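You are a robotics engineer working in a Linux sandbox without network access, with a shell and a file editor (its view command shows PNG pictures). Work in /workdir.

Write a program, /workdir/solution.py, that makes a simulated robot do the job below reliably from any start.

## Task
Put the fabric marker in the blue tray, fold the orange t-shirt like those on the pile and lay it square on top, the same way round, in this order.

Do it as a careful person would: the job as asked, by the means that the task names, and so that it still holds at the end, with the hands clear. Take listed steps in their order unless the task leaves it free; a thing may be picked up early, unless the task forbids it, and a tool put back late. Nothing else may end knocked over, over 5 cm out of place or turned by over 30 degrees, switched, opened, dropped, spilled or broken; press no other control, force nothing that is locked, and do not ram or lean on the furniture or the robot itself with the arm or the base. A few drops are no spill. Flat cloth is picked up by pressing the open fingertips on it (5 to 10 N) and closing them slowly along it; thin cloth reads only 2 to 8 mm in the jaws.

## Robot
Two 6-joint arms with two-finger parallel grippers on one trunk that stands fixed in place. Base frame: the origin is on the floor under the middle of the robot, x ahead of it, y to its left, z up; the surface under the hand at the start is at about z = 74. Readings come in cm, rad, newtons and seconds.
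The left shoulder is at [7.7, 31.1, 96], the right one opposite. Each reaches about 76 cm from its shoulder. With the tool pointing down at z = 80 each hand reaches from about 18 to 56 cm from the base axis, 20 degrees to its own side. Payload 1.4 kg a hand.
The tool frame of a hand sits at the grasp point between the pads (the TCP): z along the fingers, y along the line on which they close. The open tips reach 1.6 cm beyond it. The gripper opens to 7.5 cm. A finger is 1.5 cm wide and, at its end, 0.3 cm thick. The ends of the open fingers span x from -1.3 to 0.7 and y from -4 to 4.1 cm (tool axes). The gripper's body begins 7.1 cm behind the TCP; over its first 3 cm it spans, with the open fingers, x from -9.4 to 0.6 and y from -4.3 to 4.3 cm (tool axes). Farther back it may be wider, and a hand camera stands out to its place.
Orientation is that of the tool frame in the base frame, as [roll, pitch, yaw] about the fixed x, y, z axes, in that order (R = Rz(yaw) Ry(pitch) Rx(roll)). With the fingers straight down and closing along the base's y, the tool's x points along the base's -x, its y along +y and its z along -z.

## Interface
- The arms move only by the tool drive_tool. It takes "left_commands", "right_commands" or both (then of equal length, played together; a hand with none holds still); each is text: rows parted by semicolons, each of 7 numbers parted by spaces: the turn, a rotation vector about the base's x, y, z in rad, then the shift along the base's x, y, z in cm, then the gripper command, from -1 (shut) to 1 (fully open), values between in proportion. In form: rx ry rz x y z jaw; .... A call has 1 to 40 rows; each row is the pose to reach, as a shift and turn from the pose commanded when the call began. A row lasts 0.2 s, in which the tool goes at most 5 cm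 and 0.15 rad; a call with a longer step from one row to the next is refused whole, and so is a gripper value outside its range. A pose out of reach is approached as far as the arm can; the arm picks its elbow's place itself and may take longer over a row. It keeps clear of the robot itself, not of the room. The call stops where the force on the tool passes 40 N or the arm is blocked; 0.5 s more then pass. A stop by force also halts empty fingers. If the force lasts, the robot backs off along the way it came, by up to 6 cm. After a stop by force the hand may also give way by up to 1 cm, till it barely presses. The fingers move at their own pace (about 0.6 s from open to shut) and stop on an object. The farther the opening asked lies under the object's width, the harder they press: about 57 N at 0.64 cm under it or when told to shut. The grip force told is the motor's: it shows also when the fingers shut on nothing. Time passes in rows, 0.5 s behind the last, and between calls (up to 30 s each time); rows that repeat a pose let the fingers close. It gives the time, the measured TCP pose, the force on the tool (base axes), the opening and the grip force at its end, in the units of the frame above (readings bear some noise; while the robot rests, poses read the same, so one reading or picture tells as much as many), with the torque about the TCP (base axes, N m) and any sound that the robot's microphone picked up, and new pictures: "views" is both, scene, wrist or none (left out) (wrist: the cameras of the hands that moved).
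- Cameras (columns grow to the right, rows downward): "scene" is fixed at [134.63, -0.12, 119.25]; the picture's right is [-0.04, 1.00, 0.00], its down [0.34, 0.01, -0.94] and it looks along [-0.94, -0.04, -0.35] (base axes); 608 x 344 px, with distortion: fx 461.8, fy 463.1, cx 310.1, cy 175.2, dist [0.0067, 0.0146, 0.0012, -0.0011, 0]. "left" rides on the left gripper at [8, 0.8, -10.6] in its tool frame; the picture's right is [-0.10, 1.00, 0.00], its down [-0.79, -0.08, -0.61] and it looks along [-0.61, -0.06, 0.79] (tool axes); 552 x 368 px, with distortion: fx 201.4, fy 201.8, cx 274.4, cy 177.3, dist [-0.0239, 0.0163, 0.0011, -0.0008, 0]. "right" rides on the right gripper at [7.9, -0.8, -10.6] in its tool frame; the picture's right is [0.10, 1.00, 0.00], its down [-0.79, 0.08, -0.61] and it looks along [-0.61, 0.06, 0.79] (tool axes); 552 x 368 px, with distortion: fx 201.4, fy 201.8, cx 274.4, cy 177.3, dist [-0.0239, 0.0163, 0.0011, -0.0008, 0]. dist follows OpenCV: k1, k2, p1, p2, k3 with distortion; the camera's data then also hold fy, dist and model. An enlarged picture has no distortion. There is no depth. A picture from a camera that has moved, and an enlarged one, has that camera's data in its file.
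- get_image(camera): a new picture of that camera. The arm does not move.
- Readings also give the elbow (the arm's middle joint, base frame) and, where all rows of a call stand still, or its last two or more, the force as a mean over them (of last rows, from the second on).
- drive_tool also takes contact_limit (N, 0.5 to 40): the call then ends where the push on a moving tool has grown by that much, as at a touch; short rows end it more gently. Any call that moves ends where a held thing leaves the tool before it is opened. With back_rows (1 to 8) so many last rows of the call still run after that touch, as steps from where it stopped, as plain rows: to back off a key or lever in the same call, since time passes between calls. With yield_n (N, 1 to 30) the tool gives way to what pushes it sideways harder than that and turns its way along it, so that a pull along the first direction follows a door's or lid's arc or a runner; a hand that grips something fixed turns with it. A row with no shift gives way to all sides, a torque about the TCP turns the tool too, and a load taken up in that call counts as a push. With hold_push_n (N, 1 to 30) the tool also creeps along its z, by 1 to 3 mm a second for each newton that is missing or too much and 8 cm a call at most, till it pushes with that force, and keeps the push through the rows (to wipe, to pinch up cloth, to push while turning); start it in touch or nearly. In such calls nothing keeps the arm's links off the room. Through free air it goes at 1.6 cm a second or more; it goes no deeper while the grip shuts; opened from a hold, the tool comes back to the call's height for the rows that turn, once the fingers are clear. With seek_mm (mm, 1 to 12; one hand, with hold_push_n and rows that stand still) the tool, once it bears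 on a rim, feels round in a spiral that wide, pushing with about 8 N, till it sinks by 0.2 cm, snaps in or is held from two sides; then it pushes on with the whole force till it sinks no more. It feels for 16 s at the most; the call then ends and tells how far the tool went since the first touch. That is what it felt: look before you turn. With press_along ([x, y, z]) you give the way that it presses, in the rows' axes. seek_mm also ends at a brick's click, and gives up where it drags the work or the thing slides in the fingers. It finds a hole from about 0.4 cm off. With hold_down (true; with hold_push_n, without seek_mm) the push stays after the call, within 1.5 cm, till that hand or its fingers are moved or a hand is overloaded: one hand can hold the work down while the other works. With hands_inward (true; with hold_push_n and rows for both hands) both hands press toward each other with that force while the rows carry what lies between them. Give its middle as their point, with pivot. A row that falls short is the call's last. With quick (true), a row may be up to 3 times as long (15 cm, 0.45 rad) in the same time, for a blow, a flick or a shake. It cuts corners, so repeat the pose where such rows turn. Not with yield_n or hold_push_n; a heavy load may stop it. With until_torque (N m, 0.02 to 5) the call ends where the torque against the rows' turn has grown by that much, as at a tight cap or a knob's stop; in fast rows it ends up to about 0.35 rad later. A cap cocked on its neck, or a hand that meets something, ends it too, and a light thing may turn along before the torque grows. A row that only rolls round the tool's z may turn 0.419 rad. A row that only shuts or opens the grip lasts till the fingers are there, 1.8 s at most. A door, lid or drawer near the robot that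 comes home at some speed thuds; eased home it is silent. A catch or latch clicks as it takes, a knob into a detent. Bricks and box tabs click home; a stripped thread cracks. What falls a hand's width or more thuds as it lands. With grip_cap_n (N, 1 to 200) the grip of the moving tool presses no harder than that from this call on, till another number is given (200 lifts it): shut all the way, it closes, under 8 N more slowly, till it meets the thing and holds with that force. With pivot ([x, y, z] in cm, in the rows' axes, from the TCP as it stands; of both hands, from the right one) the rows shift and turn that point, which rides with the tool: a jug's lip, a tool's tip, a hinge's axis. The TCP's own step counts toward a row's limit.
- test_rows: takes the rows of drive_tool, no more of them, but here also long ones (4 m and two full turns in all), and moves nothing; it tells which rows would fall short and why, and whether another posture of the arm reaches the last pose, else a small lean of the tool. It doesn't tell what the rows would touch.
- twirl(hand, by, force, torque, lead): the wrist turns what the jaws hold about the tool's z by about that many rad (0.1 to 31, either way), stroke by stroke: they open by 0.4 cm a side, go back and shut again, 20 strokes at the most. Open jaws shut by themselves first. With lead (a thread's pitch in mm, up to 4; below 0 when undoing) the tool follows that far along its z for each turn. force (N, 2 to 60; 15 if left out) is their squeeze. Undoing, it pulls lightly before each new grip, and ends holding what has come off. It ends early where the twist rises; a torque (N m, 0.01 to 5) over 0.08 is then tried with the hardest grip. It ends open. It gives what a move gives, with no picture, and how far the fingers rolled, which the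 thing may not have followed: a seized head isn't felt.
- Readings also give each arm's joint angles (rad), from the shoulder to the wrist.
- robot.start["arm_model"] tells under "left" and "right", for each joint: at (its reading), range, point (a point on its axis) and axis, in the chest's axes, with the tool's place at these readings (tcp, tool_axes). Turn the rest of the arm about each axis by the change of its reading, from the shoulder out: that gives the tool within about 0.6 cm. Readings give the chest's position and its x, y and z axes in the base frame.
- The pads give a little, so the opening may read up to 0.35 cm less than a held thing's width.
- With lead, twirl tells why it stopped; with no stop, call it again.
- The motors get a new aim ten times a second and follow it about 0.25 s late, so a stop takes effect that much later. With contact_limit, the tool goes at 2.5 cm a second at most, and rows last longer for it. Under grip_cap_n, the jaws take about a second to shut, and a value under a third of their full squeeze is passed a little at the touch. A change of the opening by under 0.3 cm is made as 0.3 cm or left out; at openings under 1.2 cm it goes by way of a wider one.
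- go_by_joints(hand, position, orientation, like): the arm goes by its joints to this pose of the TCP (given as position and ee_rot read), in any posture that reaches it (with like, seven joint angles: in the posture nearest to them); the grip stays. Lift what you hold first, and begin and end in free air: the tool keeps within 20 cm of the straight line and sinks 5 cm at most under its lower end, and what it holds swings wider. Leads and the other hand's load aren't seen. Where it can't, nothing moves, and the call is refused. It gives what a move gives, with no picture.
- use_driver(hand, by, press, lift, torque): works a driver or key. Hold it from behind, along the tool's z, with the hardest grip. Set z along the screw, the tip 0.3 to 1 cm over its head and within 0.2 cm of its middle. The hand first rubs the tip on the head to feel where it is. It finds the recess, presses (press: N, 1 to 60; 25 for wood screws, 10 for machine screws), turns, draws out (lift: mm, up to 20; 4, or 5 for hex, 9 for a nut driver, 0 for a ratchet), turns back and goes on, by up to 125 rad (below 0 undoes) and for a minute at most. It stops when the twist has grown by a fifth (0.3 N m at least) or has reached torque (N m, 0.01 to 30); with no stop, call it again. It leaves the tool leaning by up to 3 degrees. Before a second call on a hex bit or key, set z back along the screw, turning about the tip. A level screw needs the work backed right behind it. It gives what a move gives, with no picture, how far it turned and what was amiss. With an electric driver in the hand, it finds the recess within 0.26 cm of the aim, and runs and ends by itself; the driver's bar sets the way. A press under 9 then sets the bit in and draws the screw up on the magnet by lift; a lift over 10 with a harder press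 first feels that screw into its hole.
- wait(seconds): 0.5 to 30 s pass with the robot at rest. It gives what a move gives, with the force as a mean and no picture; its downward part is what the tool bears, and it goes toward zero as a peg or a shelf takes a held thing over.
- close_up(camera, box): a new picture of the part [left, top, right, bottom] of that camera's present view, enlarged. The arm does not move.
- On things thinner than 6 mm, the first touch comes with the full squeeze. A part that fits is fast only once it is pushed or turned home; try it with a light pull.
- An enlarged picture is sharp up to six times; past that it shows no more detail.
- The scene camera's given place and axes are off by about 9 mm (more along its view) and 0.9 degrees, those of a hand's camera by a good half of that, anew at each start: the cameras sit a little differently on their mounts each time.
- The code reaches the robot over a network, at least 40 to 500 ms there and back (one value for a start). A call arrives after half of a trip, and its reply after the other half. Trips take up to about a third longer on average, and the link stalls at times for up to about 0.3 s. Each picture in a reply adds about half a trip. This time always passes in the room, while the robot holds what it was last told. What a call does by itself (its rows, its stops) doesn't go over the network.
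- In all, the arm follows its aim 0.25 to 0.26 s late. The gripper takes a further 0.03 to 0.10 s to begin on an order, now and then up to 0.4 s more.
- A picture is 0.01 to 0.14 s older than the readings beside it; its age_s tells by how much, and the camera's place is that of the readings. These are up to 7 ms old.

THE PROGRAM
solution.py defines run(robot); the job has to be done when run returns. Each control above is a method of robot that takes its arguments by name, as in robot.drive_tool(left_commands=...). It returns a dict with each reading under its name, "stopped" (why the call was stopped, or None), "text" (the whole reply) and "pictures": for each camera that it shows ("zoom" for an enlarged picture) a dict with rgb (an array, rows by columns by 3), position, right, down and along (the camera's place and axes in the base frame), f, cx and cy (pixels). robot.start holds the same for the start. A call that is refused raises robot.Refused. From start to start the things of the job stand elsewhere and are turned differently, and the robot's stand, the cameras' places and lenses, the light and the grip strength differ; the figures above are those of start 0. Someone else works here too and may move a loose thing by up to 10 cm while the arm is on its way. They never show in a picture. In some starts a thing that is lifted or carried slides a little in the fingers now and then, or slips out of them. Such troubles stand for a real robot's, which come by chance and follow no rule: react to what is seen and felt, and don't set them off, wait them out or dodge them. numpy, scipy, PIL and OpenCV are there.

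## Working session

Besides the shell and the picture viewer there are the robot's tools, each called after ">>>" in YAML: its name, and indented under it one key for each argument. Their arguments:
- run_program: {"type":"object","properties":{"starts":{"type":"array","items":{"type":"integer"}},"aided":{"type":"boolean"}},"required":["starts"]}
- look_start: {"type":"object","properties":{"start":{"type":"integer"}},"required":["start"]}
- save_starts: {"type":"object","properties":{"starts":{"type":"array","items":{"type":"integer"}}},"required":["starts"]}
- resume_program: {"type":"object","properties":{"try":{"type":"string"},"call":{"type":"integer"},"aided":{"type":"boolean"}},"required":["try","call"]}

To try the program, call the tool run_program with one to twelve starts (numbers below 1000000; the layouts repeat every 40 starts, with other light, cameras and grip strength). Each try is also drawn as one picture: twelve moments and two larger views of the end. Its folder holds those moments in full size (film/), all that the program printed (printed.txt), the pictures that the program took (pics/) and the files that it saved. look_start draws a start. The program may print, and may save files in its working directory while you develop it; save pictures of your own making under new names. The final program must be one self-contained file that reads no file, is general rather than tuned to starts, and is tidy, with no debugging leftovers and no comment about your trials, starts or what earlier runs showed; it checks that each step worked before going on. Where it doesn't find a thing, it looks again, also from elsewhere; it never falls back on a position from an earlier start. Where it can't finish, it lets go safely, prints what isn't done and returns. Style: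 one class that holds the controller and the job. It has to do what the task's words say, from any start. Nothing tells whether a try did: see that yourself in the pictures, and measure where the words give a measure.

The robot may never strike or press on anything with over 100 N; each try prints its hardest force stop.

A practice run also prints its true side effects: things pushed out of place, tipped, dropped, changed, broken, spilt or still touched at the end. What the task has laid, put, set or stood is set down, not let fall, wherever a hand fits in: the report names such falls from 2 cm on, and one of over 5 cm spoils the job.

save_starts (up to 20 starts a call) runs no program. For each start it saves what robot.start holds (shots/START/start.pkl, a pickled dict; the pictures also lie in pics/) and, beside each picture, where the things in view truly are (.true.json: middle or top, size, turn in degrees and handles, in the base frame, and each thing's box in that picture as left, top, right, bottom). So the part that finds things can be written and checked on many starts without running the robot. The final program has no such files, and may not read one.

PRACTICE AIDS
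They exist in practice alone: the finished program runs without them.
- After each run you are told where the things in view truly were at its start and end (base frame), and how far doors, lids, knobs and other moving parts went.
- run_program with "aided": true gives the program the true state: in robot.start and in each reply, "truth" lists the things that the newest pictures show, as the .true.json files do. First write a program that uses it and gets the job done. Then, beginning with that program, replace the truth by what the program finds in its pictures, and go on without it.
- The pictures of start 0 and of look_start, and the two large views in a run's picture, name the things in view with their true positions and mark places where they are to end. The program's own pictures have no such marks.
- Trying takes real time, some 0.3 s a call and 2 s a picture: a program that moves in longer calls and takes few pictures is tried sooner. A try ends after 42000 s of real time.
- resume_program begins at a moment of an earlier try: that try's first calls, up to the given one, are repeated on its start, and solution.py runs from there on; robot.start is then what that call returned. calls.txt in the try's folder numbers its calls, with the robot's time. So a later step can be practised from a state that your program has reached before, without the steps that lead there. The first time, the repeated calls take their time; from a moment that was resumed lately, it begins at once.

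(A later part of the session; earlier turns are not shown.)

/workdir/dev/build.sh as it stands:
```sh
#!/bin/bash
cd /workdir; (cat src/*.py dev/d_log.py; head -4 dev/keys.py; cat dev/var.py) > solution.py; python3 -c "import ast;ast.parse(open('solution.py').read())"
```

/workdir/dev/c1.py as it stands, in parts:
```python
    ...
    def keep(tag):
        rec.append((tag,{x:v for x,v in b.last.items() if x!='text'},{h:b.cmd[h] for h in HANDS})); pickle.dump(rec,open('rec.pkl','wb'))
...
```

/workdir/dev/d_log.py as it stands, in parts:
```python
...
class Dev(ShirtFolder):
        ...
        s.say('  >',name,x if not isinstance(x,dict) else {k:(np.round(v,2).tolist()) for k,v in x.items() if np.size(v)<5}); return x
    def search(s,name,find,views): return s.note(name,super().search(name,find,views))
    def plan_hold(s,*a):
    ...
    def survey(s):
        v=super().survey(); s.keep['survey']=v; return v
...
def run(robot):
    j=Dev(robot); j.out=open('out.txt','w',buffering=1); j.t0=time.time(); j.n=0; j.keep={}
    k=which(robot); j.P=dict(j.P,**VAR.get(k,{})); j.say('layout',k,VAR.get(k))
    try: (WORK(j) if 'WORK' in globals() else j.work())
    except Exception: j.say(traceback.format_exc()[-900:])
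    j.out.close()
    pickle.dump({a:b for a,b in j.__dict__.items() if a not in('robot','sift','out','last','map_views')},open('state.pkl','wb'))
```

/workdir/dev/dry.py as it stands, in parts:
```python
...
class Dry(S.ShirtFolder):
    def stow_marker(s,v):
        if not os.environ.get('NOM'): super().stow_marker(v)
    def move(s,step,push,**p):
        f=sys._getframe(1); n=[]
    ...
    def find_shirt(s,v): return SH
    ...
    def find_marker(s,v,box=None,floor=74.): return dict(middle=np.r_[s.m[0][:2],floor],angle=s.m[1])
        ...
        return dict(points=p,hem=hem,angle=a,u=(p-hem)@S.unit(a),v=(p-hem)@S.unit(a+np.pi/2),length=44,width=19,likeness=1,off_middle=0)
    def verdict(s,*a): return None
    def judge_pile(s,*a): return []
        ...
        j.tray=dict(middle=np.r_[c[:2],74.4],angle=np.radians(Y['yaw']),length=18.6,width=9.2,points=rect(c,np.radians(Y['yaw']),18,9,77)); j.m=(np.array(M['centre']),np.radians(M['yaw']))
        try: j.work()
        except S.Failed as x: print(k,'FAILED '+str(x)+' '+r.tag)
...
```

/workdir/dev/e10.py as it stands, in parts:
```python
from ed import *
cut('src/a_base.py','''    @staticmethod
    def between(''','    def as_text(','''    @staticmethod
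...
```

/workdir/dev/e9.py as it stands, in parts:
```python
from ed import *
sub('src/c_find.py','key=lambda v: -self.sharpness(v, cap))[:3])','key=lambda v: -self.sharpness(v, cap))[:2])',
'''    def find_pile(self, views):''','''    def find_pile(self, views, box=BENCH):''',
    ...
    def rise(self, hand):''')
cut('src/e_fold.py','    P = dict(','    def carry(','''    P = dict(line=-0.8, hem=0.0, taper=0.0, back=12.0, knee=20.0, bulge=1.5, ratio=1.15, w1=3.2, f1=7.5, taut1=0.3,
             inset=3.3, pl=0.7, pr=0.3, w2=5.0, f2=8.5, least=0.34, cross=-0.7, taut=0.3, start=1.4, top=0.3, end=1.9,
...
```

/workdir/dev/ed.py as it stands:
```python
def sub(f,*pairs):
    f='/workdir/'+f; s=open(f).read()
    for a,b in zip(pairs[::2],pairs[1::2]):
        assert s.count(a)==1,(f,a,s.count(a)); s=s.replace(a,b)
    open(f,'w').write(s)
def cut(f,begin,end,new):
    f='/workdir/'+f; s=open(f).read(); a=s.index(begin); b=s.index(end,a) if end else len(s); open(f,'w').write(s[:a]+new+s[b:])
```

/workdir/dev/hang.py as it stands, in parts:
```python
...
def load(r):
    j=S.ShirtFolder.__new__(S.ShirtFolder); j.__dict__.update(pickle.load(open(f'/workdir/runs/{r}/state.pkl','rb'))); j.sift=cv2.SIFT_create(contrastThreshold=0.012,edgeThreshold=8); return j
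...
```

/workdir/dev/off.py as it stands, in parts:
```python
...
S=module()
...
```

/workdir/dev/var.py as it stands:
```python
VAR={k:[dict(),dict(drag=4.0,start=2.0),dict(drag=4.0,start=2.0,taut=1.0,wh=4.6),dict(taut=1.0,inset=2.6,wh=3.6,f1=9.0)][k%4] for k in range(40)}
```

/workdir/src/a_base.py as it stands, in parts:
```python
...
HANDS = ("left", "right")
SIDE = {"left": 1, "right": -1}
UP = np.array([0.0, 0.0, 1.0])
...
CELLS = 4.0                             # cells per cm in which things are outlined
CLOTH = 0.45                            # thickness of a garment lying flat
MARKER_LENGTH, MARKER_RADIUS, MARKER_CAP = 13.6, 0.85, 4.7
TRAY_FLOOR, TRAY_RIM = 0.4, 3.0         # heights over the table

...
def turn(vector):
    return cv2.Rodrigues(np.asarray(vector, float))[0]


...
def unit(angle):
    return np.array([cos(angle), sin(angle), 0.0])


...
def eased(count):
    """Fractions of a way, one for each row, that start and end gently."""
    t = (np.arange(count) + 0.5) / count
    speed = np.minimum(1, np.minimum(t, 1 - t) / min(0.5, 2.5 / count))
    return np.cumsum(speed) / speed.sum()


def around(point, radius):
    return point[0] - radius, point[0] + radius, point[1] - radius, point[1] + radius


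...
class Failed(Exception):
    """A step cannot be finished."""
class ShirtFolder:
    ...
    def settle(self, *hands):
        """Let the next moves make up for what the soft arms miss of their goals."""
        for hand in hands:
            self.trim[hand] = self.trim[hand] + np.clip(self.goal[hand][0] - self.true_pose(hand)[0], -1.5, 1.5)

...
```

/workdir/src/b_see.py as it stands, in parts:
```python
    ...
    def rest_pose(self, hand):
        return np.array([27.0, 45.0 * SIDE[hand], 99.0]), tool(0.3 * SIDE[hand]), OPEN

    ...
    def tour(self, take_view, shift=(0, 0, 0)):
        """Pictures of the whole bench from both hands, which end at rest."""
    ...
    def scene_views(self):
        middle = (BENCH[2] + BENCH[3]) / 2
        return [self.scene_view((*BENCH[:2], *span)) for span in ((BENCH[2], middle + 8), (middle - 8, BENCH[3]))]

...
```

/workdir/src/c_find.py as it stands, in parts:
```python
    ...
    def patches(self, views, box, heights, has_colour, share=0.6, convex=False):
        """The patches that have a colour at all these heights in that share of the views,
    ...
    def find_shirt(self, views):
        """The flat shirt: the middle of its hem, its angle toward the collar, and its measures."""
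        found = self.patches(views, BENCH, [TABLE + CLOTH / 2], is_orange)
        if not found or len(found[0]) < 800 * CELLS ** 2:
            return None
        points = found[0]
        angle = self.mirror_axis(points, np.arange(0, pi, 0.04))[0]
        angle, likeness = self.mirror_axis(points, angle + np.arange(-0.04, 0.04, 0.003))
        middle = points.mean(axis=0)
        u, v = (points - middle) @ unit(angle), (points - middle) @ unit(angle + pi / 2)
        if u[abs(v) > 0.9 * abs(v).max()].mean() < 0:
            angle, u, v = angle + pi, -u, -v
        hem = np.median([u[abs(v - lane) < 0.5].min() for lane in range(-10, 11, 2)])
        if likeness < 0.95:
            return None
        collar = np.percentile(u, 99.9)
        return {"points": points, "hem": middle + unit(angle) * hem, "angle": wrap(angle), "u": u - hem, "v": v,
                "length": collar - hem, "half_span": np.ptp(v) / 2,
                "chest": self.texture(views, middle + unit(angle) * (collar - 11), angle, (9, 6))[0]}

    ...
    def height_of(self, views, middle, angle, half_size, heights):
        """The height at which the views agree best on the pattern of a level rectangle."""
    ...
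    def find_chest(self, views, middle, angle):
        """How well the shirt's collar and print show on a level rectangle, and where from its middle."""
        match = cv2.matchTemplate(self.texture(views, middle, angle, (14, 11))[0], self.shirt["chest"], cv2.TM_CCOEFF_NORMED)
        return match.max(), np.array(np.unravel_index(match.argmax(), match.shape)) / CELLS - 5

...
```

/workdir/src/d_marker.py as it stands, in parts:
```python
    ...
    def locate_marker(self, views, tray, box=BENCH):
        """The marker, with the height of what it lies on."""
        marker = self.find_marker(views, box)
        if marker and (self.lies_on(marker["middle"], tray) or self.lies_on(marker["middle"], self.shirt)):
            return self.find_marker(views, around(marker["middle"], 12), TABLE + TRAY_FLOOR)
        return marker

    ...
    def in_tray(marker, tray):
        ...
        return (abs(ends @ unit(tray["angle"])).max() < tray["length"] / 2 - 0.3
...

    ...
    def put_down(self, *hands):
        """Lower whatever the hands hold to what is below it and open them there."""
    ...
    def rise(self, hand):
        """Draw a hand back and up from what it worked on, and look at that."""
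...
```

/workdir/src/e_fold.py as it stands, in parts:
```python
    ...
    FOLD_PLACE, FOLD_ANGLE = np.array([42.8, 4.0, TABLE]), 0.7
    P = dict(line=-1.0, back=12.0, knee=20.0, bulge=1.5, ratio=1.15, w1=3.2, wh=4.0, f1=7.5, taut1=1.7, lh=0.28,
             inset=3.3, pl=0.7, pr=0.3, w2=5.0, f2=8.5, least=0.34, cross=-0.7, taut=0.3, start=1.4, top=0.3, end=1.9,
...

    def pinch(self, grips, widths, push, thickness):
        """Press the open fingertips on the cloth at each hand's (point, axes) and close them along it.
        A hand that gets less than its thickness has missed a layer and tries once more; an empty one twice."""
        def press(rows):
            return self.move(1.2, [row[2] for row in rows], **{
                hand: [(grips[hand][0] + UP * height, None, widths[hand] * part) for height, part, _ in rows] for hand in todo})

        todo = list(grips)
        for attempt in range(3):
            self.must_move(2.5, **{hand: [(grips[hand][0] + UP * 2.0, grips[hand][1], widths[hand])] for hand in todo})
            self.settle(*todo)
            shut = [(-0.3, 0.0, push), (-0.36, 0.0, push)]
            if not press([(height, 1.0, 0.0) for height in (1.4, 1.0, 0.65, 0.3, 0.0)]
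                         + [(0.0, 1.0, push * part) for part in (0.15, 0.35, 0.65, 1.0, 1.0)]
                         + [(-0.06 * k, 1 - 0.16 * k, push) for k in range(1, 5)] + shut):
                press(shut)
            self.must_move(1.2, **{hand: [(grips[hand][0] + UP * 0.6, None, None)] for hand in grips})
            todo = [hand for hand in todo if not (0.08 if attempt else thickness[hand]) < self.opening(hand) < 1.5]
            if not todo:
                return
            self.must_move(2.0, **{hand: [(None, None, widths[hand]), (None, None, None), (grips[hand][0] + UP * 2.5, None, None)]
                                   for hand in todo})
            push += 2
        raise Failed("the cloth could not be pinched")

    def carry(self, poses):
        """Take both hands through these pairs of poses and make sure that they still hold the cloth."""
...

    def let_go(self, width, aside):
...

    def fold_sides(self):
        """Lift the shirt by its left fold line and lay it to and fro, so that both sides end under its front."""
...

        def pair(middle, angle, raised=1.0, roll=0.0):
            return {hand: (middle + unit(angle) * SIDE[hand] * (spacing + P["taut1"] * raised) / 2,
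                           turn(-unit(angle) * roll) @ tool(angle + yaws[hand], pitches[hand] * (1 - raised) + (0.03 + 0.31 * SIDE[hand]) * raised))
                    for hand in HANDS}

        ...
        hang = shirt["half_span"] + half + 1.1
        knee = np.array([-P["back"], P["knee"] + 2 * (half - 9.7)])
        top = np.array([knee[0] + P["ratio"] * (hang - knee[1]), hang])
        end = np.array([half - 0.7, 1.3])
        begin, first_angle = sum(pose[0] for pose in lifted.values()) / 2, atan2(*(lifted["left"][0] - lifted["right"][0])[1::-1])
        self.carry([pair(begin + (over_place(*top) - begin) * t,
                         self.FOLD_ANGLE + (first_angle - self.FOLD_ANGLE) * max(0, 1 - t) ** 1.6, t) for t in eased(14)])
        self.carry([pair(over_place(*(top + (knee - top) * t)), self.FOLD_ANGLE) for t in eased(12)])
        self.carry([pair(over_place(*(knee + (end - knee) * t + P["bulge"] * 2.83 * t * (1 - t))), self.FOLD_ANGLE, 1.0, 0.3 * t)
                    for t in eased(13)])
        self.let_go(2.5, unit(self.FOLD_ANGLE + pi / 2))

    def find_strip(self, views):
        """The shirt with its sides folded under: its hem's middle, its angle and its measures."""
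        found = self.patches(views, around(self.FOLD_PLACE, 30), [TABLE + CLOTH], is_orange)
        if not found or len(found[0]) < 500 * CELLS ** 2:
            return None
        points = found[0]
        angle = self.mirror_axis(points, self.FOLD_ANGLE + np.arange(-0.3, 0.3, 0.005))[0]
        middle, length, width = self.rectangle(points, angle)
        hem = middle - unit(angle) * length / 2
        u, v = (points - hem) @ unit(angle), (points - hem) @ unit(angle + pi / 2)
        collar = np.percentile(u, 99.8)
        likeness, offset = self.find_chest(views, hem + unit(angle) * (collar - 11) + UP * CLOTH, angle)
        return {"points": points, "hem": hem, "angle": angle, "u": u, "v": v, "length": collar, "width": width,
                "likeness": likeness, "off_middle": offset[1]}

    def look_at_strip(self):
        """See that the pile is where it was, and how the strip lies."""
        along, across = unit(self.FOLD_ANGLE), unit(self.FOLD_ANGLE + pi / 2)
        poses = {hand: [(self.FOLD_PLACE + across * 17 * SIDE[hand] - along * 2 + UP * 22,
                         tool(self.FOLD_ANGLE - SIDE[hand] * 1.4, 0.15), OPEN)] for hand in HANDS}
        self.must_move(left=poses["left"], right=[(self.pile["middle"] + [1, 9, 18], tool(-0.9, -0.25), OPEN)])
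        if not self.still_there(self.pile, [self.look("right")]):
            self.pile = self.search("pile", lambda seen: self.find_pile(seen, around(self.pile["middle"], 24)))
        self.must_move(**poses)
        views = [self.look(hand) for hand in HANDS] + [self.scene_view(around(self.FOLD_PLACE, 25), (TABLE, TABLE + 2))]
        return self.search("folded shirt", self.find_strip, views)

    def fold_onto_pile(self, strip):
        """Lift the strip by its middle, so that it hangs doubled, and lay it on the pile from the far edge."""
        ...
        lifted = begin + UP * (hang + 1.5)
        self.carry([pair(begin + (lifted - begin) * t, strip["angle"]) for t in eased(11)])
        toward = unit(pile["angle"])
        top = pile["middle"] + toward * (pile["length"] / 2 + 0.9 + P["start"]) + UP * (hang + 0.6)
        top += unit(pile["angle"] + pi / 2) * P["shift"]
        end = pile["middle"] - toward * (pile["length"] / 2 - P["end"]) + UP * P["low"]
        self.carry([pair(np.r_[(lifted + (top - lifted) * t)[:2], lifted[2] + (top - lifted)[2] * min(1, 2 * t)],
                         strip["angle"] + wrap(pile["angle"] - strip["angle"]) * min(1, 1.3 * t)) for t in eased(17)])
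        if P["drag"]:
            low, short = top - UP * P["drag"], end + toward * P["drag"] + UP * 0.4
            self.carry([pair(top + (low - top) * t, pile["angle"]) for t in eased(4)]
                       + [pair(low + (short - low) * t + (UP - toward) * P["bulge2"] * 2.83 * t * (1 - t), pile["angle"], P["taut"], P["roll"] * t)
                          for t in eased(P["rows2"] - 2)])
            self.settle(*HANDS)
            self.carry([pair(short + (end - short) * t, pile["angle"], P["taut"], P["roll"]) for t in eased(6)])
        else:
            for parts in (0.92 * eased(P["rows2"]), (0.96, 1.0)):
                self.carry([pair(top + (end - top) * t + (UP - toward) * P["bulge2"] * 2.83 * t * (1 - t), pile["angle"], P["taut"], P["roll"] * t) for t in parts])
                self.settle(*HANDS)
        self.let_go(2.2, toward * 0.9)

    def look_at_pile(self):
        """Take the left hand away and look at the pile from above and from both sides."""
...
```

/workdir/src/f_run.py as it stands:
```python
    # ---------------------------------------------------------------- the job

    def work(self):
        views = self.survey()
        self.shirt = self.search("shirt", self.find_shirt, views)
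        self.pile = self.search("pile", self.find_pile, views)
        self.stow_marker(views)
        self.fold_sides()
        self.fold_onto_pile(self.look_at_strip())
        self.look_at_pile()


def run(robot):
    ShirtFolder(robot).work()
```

View /workdir/pics/b.png

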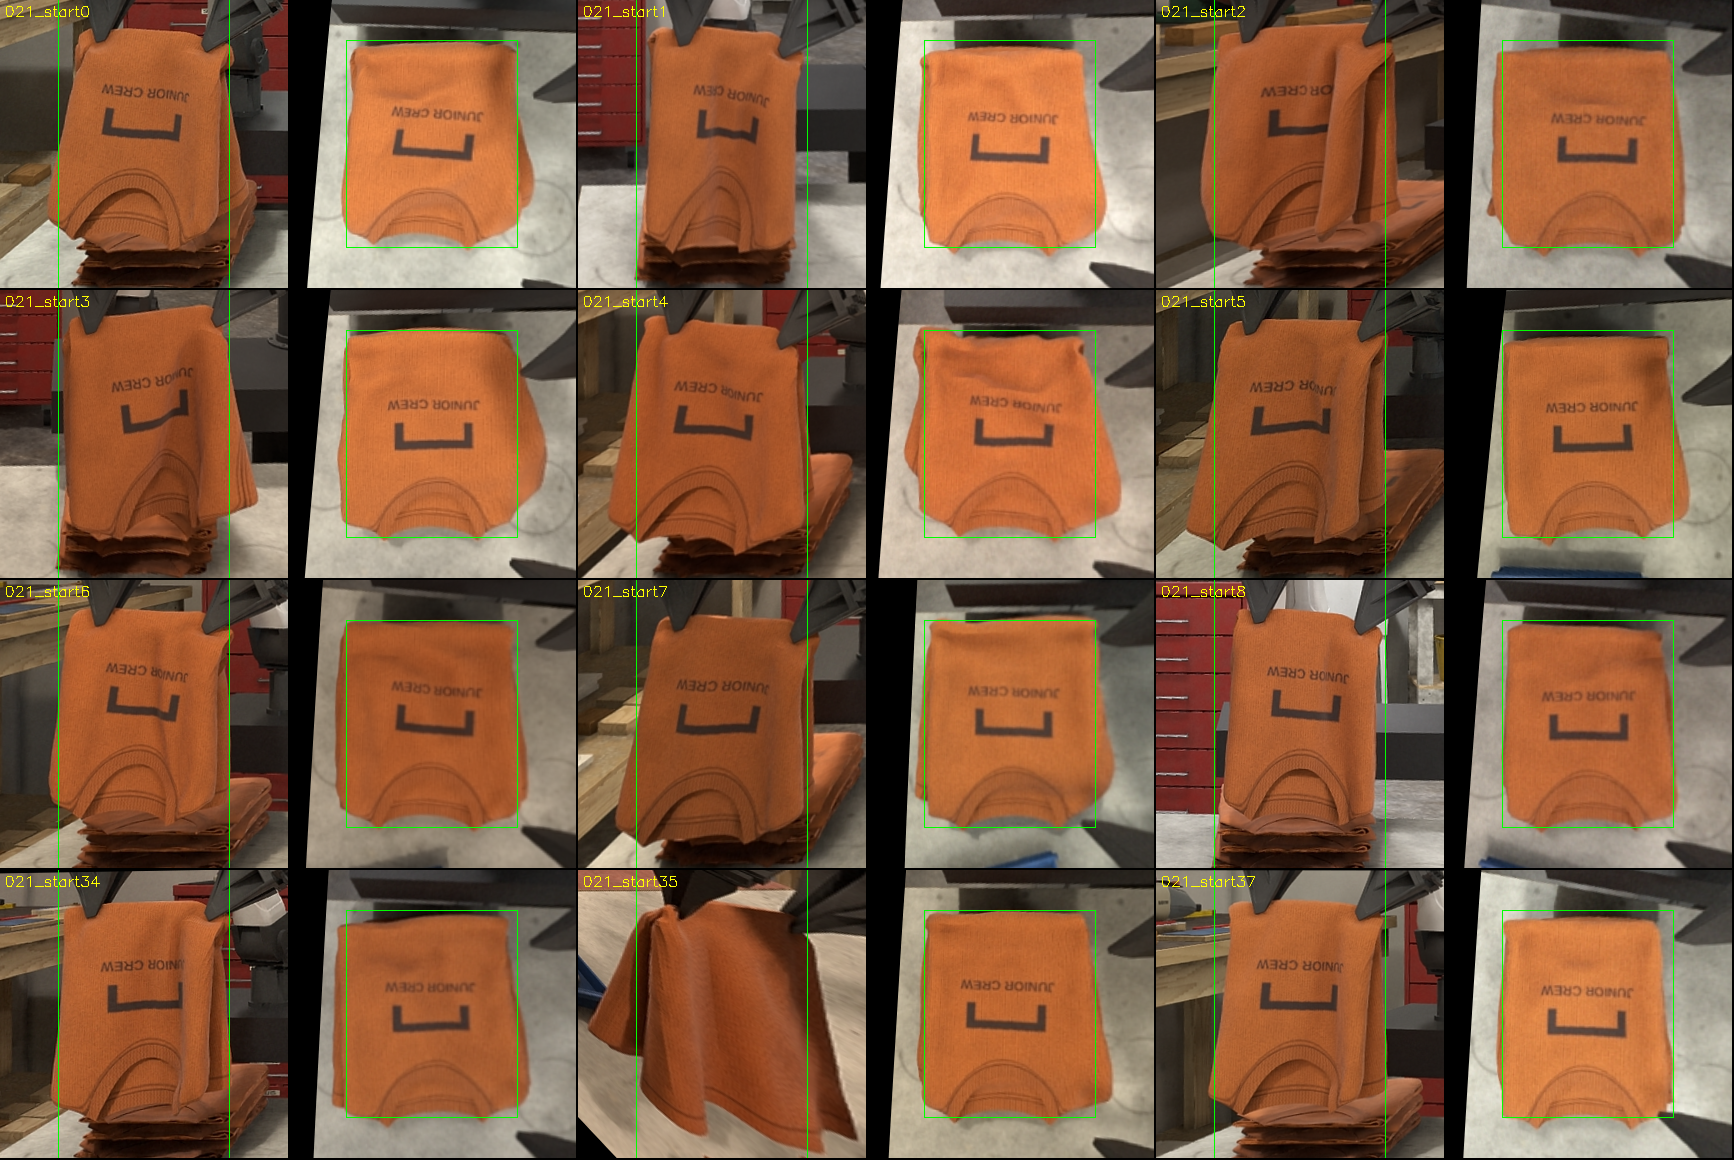

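View /workdir/pics/a.png

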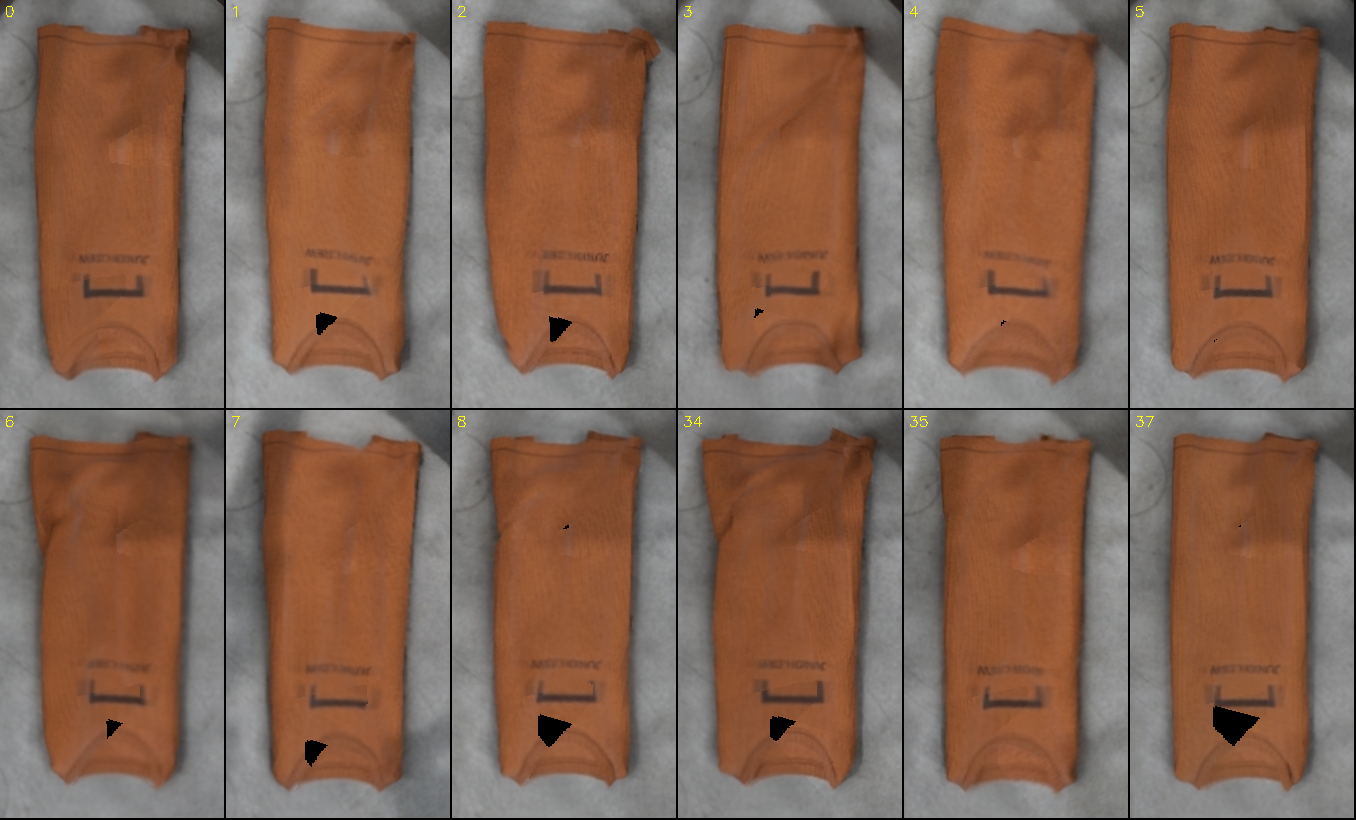

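```bash
cd /workdir/dev && python3 - <<'E'
from ed import *
cut('src/e_fold.py','    P = dict(','    def pinch(','''    P = dict(line=-1.0, back=12.0, knee=20.0, bulge=1.5, ratio=1.15, w1=3.2, wh=3.8, f1=8.5, taut1=1.7, lh=0.27, hemlow=1.0,
             inset=3.3, pl=0.7, pr=0.3, w2=5.0, f2=8.5, least=0.42, cross=-0.7, taut=1.0, start=2.0, top=0.3, end=1.5,
             bulge2=1.0, low=2.2, rows2=12, toe=0.2, roll=0.12, shift=0.6, hyaw=-0.45, hu=2.4, drag=4.0)

''')
sub('src/e_fold.py','''            return {hand: (middle + unit(angle) * SIDE[hand] * (spacing + P["taut1"] * raised) / 2,
                           turn(-unit(angle) * roll) @''','''            gathered = {"left": 0.0, "right": P["hemlow"] * raised * (UP * (1 - laid) + unit(angle + pi / 2) * laid)}
            return {hand: (middle + unit(angle) * SIDE[hand] * (spacing + P["taut1"] * raised) / 2 - gathered[hand],
                           turn(-unit(angle) * 0.3 * laid) @''',
 'def pair(middle, angle, raised=1.0, roll=0.0):','def pair(middle, angle, raised=1.0, laid=0.0):',
 'self.FOLD_ANGLE, 1.0, 0.3 * t)','self.FOLD_ANGLE, 1.0, t)',
 '(0.08 if attempt else thickness[hand])','(thickness[hand] if attempt < 2 else 0.08)',
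 'A hand that gets less than its thickness has missed a layer and tries once more; an empty one twice.','A hand that gets less than its thickness has missed a layer and tries again.',
 '            push += 2\n','            push = min(push + 1.5, 10.0)\n')
cut('src/e_fold.py','        if P["drag"]:','        self.let_go(2.2','''        low, short = top - UP * P["drag"], end + toward * P["drag"] + UP * 0.4
        self.carry([pair(top + (low - top) * t, pile["angle"]) for t in eased(4)]
                   + [pair(low + (short - low) * t + (UP - toward) * P["bulge2"] * 2.83 * t * (1 - t), pile["angle"], P["taut"], P["roll"] * t)
                      for t in eased(P["rows2"])])
        self.settle(*HANDS)
        self.carry([pair(short + (end - short) * t, pile["angle"], P["taut"], P["roll"]) for t in eased(6)])
''')
open('var.py','w').write("VAR={k:[dict(),dict(drag=5.5,start=2.5),dict(taut=1.7,hemlow=1.6),dict(w2=5.6,bulge2=2.5,hemlow=1.6)][k%4] for k in range(40)}\n")
E
bash build.sh; NOM=1 timeout 500 python3 dry.py 2>&1 | tail -20
```

```text
arms press/pinch (2.4, 9, (0, [22.8, 5.3, 72.8], [-0.48, 0.09, -0.87]))
beam fold_onto_pile l (0.7, 8, (13, [18.6, -28.5, 82.6], [-0.04, -0.67, -0.74]))
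beam fold_onto_pile r (1.8, 7, (12, [19.3, -45.2, 82.0], [-0.01, 0.19, -0.98]))
beam fold_sides r (0.8, 7, (0, [25.0, -1.7, 74.0], [0.0, -0.24, -0.97]))
beam let_go/fold_onto_pile l (0.7, 4, (13, [19.9, -30.9, 81.3], [-0.05, -0.63, -0.77]))
beam let_go/fold_sides r (1.1, 7, (0, [24.3, -1.5, 74.4], [-0.01, -0.25, -0.97]))
beam pinch/fold_sides r (1.7, 7, (0, [21.6, 7.3, 71.2], [-0.36, 0.14, -0.92]))
beam press/pinch r (1.3, 7, (0, [21.7, 7.0, 70.4], [-0.35, 0.13, -0.93]))
realbeam fold_onto_pile l (0.7, 7, (13, [18.1, -32.3, 83.2], [-0.1, -0.7, -0.7]))
realbeam fold_onto_pile r (1.5, 7, (12, [19.3, -45.2, 82.0], [-0.01, 0.19, -0.98]))
realbeam let_go/fold_onto_pile l (0.6, 4, (13, [19.9, -30.9, 81.3], [-0.05, -0.63, -0.77]))
realbeam let_go/fold_onto_pile r (1.4, 7, (10, [20.3, -45.2, 82.4], [-0.01, 0.19, -0.98]))
realbeam press/pinch r (1.6, 6, (0, [21.3, 6.1, 71.0], [-0.39, 0.13, -0.91]))
```

```bash
cd /workdir/dev && python3 - <<'E'
from hang import *
import glob,os
for d in sorted(glob.glob('/workdir/runs/02[01]*')):
    r=os.path.basename(d); j=load(r)
    if 'final' not in j.keep: continue
    V=j.keep['final']; p=j.pile
    h,ag=j.height_of(V,p['middle'],p['angle'],(8,7),p['middle'][2]+np.arange(-1,6,0.25))
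    lk,off=j.find_chest(V[:2],np.r_[p['middle'][:2],h],p['angle'])
    lk0,off0=j.find_chest(j.keep['survey'],p['middle'],p['angle'])
    T={t['name']:t for t in j.keep['truth final']}; c=np.array(T['blue tray'].get('centre',T['blue tray'].get('top')))
    m=j.find_marker(V[:2],S.around(c,14),74.4)
    print(r,'L%.1f W%.1f rise %.1f agree %.2f like %.2f'%(p['length'],p['width'],h-p['middle'][2],ag,lk),off,'pile like %.2f'%lk0,off0,m and (m['middle']-T['fabric marker']['centre']).round(1))
E
```

```text
020_start21 L22.3 W17.8 rise 3.8 agree 0.40 like 0.94 [1.5  0.25] pile like 0.85 [0.   0.25] [ 0.  -0.3 -0.8]
020_start22 L22.2 W18.1 rise 3.8 agree 0.57 like 0.71 [1.25 1.25] pile like 0.88 [0.   0.25] None
020_start23 L22.0 W18.5 rise 3.8 agree 0.38 like 0.75 [0.   1.25] pile like 0.88 [0.  0.5] [-0.4 -0.2 -0.8]
020_start27 L22.5 W18.5 rise 3.0 agree 0.54 like 0.91 [1.  0.5] pile like 0.85 [0.25 0.5 ] [ 0.2 -0.3 -0.8]
020_start28 L21.8 W18.1 rise 4.0 agree 0.52 like 0.95 [1.25 0.5 ] pile like 0.87 [0.   0.25] [-0.7 -0.6 -0.8]
020_start29 L21.8 W18.2 rise 4.0 agree 0.52 like 0.87 [1.5 0.5] pile like 0.88 [0.   0.25] [-0.3 -0.7 -0.8]
020_start30 L21.8 W18.2 rise 3.5 agree 0.47 like 0.84 [1.25 1.75] pile like 0.88 [-0.25  0.25] [ 0.7 -0.2 -0.8]
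020_start31 L21.8 W18.2 rise 4.8 agree 0.38 like 0.79 [0.   1.75] pile like 0.89 [-0.25  0.25] [ 0.9 -0.2 -0.8]
020_start32 L22.2 W18.2 rise 2.5 agree 0.40 like 0.93 [1.   0.25] pile like 0.87 [0.   0.25] [ 0.3 -0.3 -0.8]
020_start33 L22.4 W18.3 rise 3.5 agree 0.52 like 0.87 [1.25 0.  ] pile like 0.87 [0.25 0.25] [-0.  -0.  -0.8]
020_start36 L21.7 W18.0 rise 3.0 agree 0.38 like 0.57 [-0.5   1.25] pile like 0.89 [0.   0.25] [-1.   0.  -0.8]
021_start0 L21.9 W18.4 rise 3.0 agree 0.53 like 0.88 [1. 0.] pile like 0.82 [0.  0.5] [ 0.5 -0.  -0.8]
021_start1 L21.8 W17.8 rise 3.2 agree 0.56 like 0.91 [1.5 0. ] pile like 0.86 [0.   0.25] [-0.2  0.2 -0.8]
021_start2 L21.8 W18.1 rise 3.0 agree 0.55 like 0.92 [1.75 1.  ] pile like 0.89 [0.   0.25] [-0.6 -0.4 -0.8]
021_start3 L21.6 W18.0 rise 3.8 agree 0.45 like 0.93 [1. 0.] pile like 0.84 [0.   0.25] [ 0.8 -0.4 -0.8]
021_start34 L22.0 W18.4 rise 3.2 agree 0.53 like 0.88 [ 1.5  -0.25] pile like 0.83 [0.   0.25] [-0.4 -0.  -0.8]
021_start35 L22.4 W18.3 rise 2.5 agree 0.82 like 0.91 [ 1.25 -0.5 ] pile like 0.88 [0.   0.25] [ 0.2 -0.4 -0.8]
021_start37 L21.8 W18.2 rise 2.8 agree 0.51 like 0.93 [ 2.   -0.25] pile like 0.88 [-0.25  0.25] [ 0.2 -0.1 -0.8]
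021_start4 L22.1 W18.2 rise 3.5 agree 0.49 like 0.84 [0.75 0.25] pile like 0.78 [0.25 0.25] [ 0.  -0.6 -0.8]
021_start5 L21.8 W18.6 rise 3.5 agree 0.55 like 0.92 [1.5 0.5] pile like 0.86 [0.  0.5] [ 0.4  0.1 -0.8]
021_start6 L22.3 W18.3 rise 3.2 agree 0.57 like 0.82 [0.5  0.25] pile like 0.90 [0.   0.25] [-0.8 -0.4 -0.8]
021_start7 L22.5 W18.5 rise 3.2 agree 0.50 like 0.89 [1.   0.25] pile like 0.87 [0.25 0.25] [-1.2 -0.4 -0.8]
021_start8 L22.1 W18.0 rise 3.2 agree 0.47 like 0.93 [1.25 0.  ] pile like 0.83 [0.   0.25] [-0.3 -0.1 -0.8]
```

```bash
cd /workdir/dev && python3 - <<'E'
from hang import *
j=load('021_start0'); print(len(j.shirt['points'])/16, len(j.keep['strip']['points'])/16)
from ed import *
sub('src/c_find.py','len(found[0]) < 800 * CELLS','len(found[0]) < 1150 * CELLS')
sub('src/e_fold.py','end=1.5','end=1.9',
'''        likeness, offset = self.find_chest(views, hem + unit(angle) * (collar - 11) + UP * CLOTH, angle)
        return {''','''        likeness, offset = self.find_chest(views, hem + unit(angle) * (collar - 11) + UP * CLOTH, angle)
        if abs(width - self.pile["width"]) > 5 or abs(collar - self.shirt["length"]) > 5 or likeness < 0.25:
            return None
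        return {''',
'self.search("folded shirt", self.find_strip, views)','self.search("evenly folded strip", self.find_strip, views)')
open('/workdir/src/e_fold.py','a').write('''    def pile_fault(self, views):
        """What is wrong with the way the shirt lies on the pile, if anything."""
        pile = self.pile
        middle, angle = pile["middle"], pile["angle"]
        top = self.height_of(views, middle, angle, (8, 7), middle[2] + np.arange(-1, 6, 0.25))[0]
        likeness, offset = self.find_chest(views, np.r_[middle[:2], top], angle)
        found = self.patches(views, around(middle, 24), [middle[2] + 1.2], is_orange, 0.85)
        if top < middle[2] + 1 or not found:
            return "the shirt is not seen on the pile"
        if likeness < 0.45 or abs(offset[1]) > 2.5:
            return "the collar is not in the middle on top"
        reach = abs((found[0] - middle) @ turn(UP * angle))[:, :2].max(axis=0)
        overhang = (reach - np.array([pile["length"], pile["width"]]) / 2 - PILE_FRINGE).max()
        return f"the shirt overhangs the pile by {overhang:.1f} cm" if overhang > 2.5 else None

    def fold_shirt(self):
        """Fold the shirt onto the pile. After a mishap, go on if it still lies flat or as a strip."""
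        strip = None
        for _ in range(3):
            try:
                if strip is None:
                    self.fold_sides()
                    strip = self.look_at_strip()
                return self.fold_onto_pile(strip)
            except Failed as trouble:
                self.withdraw()
                views = self.tour(self.look) + self.scene_views()
                strip, flat = self.find_strip(views), self.find_shirt(views)
                if not (strip or flat):
                    raise Failed(f"{trouble}, and the shirt no longer lies smooth")
                self.shirt = flat or self.shirt
        raise Failed("three attempts at folding failed")

''')
sub('src/a_base.py','TRAY_FLOOR, TRAY_RIM =','PILE_FRINGE = 0.5                       # how far the pile\'s layers reach beyond the outline of its top\nTRAY_FLOOR, TRAY_RIM =')
open('/workdir/src/f_run.py','w').write('''    # ---------------------------------------------------------------- the job

    def withdraw(self):
        """Set down whatever is held and take both hands away."""
        self.put_down(*HANDS)
        for hand in HANDS:
            if np.linalg.norm(self.goal[hand][0] - self.rest_pose(hand)[0]) > 1:
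                self.rise(hand)

    def work(self, undone):
        """Do the steps in their order, striking each from the list once it is seen to be done."""
        views = self.survey()
        self.shirt = self.search("shirt", self.find_shirt, views)
        self.pile = self.search("pile", self.find_pile, views)
        tray = self.stow_marker(views)
        marker_step = undone.pop(0)
        self.fold_shirt()
        views = self.look_at_pile()
        fault = self.pile_fault(views)
        if not fault:
            undone.pop()
        marker = self.locate_marker(views, tray, around(tray["middle"], 14))
        if not (marker and self.in_tray(marker, tray)):
            undone.insert(0, marker_step)
            self.stow_marker(self.tour(self.look) + self.scene_views())
            undone.pop(0)
        if fault:
            raise Failed(fault)

    def run(self):
        undone = ["putting the marker in the tray", "folding the t-shirt neatly onto the pile"]
        try:
            self.work(undone)
            print("Done: the marker is in the tray and the t-shirt lies folded on the pile.")
        except (Failed, self.robot.Refused) as trouble:
            print(f"Not done: {' and '.join(undone)}, since {trouble}.")
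            try:
                self.withdraw()
            except (Failed, self.robot.Refused) as trouble:
                print(f"The hands could not be taken back, since {trouble}.")


def run(robot):
    ShirtFolder(robot).run()
''')
sub('dev/d_log.py',"else j.work())","else j.run())","def search(s,name,find,views):","def search(s,name,find,views=None):")
sub('dev/dry.py',"try: j.work()","try: j.work([1,2])","def verdict(s,*a)","def pile_fault(s,*a)","def stow_marker(s,v):\n        if not os.environ.get('NOM'): super().stow_marker(v)","def stow_marker(s,v):\n        if not os.environ.get('NOM'): return super().stow_marker(v)\n        s.m=(s.tray['middle'],s.tray['angle']); return s.tray")
E
bash build.sh; NOM=1 timeout 500 python3 dry.py 7 8 2>&1 | tail -20; python3 - <<'E'
import sys; sys.path.insert(0,'/workdir/dev')
from hang import *
import glob,os
for d in sorted(glob.glob('/workdir/runs/02[01]*')):
    r=os.path.basename(d); j=load(r)
    if 'final' in j.keep: print(r,j.pile_fault(j.keep['final']), bool(j.find_strip(j.keep['stripviews'])))
E
```

```text
1590.0 778.75
7 t=82 [] reach 0.7(fold_onto_pile) arms 4.4(press/pinch) beam 0.8(fold_sides/fol) cam 1.9(press/pinch) realbeam 0.9(let_go/fold_on) pile 9.3(look_at_pile)
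8 t=81 [] reach 0.8(look_at_pile) arms 4.3(press/pinch) beam 0.9(fold_onto_pile) cam 1.9(press/pinch) realbeam 1.1(fold_onto_pile) pile 9.5(fold_sides/fol)
beam fold_onto_pile/fold_shirt l (0.9, 8, (13, [19.0, -28.4, 82.5], [-0.04, -0.67, -0.74]))
beam fold_sides/fold_shirt r (0.8, 7, (0, [25.0, -1.7, 74.0], [0.0, -0.24, -0.97]))
beam let_go/fold_onto_pile l (1.0, 7, (13, [19.5, -32.2, 83.0], [-0.11, -0.7, -0.71]))
beam let_go/fold_sides r (1.1, 7, (0, [24.3, -1.5, 74.4], [-0.01, -0.25, -0.97]))
beam pinch/fold_sides r (1.7, 7, (0, [21.6, 7.3, 71.2], [-0.36, 0.14, -0.92]))
beam press/pinch r (1.3, 7, (0, [21.7, 7.0, 70.4], [-0.35, 0.13, -0.93]))
realbeam fold_onto_pile/fold_shirt l (1.1, 7, (13, [18.5, -32.3, 83.2], [-0.1, -0.7, -0.71]))
realbeam fold_onto_pile/fold_shirt r (1.9, 7, (12, [19.8, -45.1, 82.0], [-0.01, 0.19, -0.98]))
realbeam let_go/fold_onto_pile l (0.9, 7, (13, [19.5, -32.2, 83.0], [-0.11, -0.7, -0.71]))
realbeam let_go/fold_onto_pile r (1.8, 7, (12, [20.8, -45.1, 82.4], [-0.01, 0.2, -0.98]))
020_start21 the shirt overhangs the pile by 7.4 cm True
020_start22 None True
020_start23 the shirt overhangs the pile by 3.0 cm True
020_start27 None True
020_start28 None True
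020_start29 the shirt overhangs the pile by 3.1 cm True
020_start30 the shirt overhangs the pile by 2.8 cm True
020_start31 the shirt overhangs the pile by 2.6 cm True
020_start32 None True
020_start33 None True
020_start36 None True
021_start0 the shirt overhangs the pile by 6.7 cm True
021_start1 None True
021_start2 None True
021_start3 the shirt overhangs the pile by 3.1 cm True
021_start34 the shirt overhangs the pile by 8.3 cm True
021_start35 None True
021_start37 None True
021_start4 None True
021_start5 None True
021_start6 None True
021_start7 None True
021_start8 the shirt overhangs the pile by 8.5 cm True
```

```bash
cd /workdir/dev && python3 - <<'E'
from ed import *
sub('src/e_fold.py','found = self.patches(views, around(middle, 24), [middle[2] + 1.2], is_orange, 0.85)','found = self.patches(views[:-1], around(middle, 20), [middle[2] + 1.2], is_orange, 0.85)')
E
bash build.sh; python3 - <<'E'
import sys; sys.path.insert(0,'/workdir/dev')
from hang import *
import glob,os
for d in sorted(glob.glob('/workdir/runs/02[01]*')):
    r=os.path.basename(d); j=load(r)
    if 'final' in j.keep and j.pile_fault(j.keep['final']): print(r,j.pile_fault(j.keep['final']))
E
```

```text
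021_start3 the shirt overhangs the pile by 3.1 cm
```

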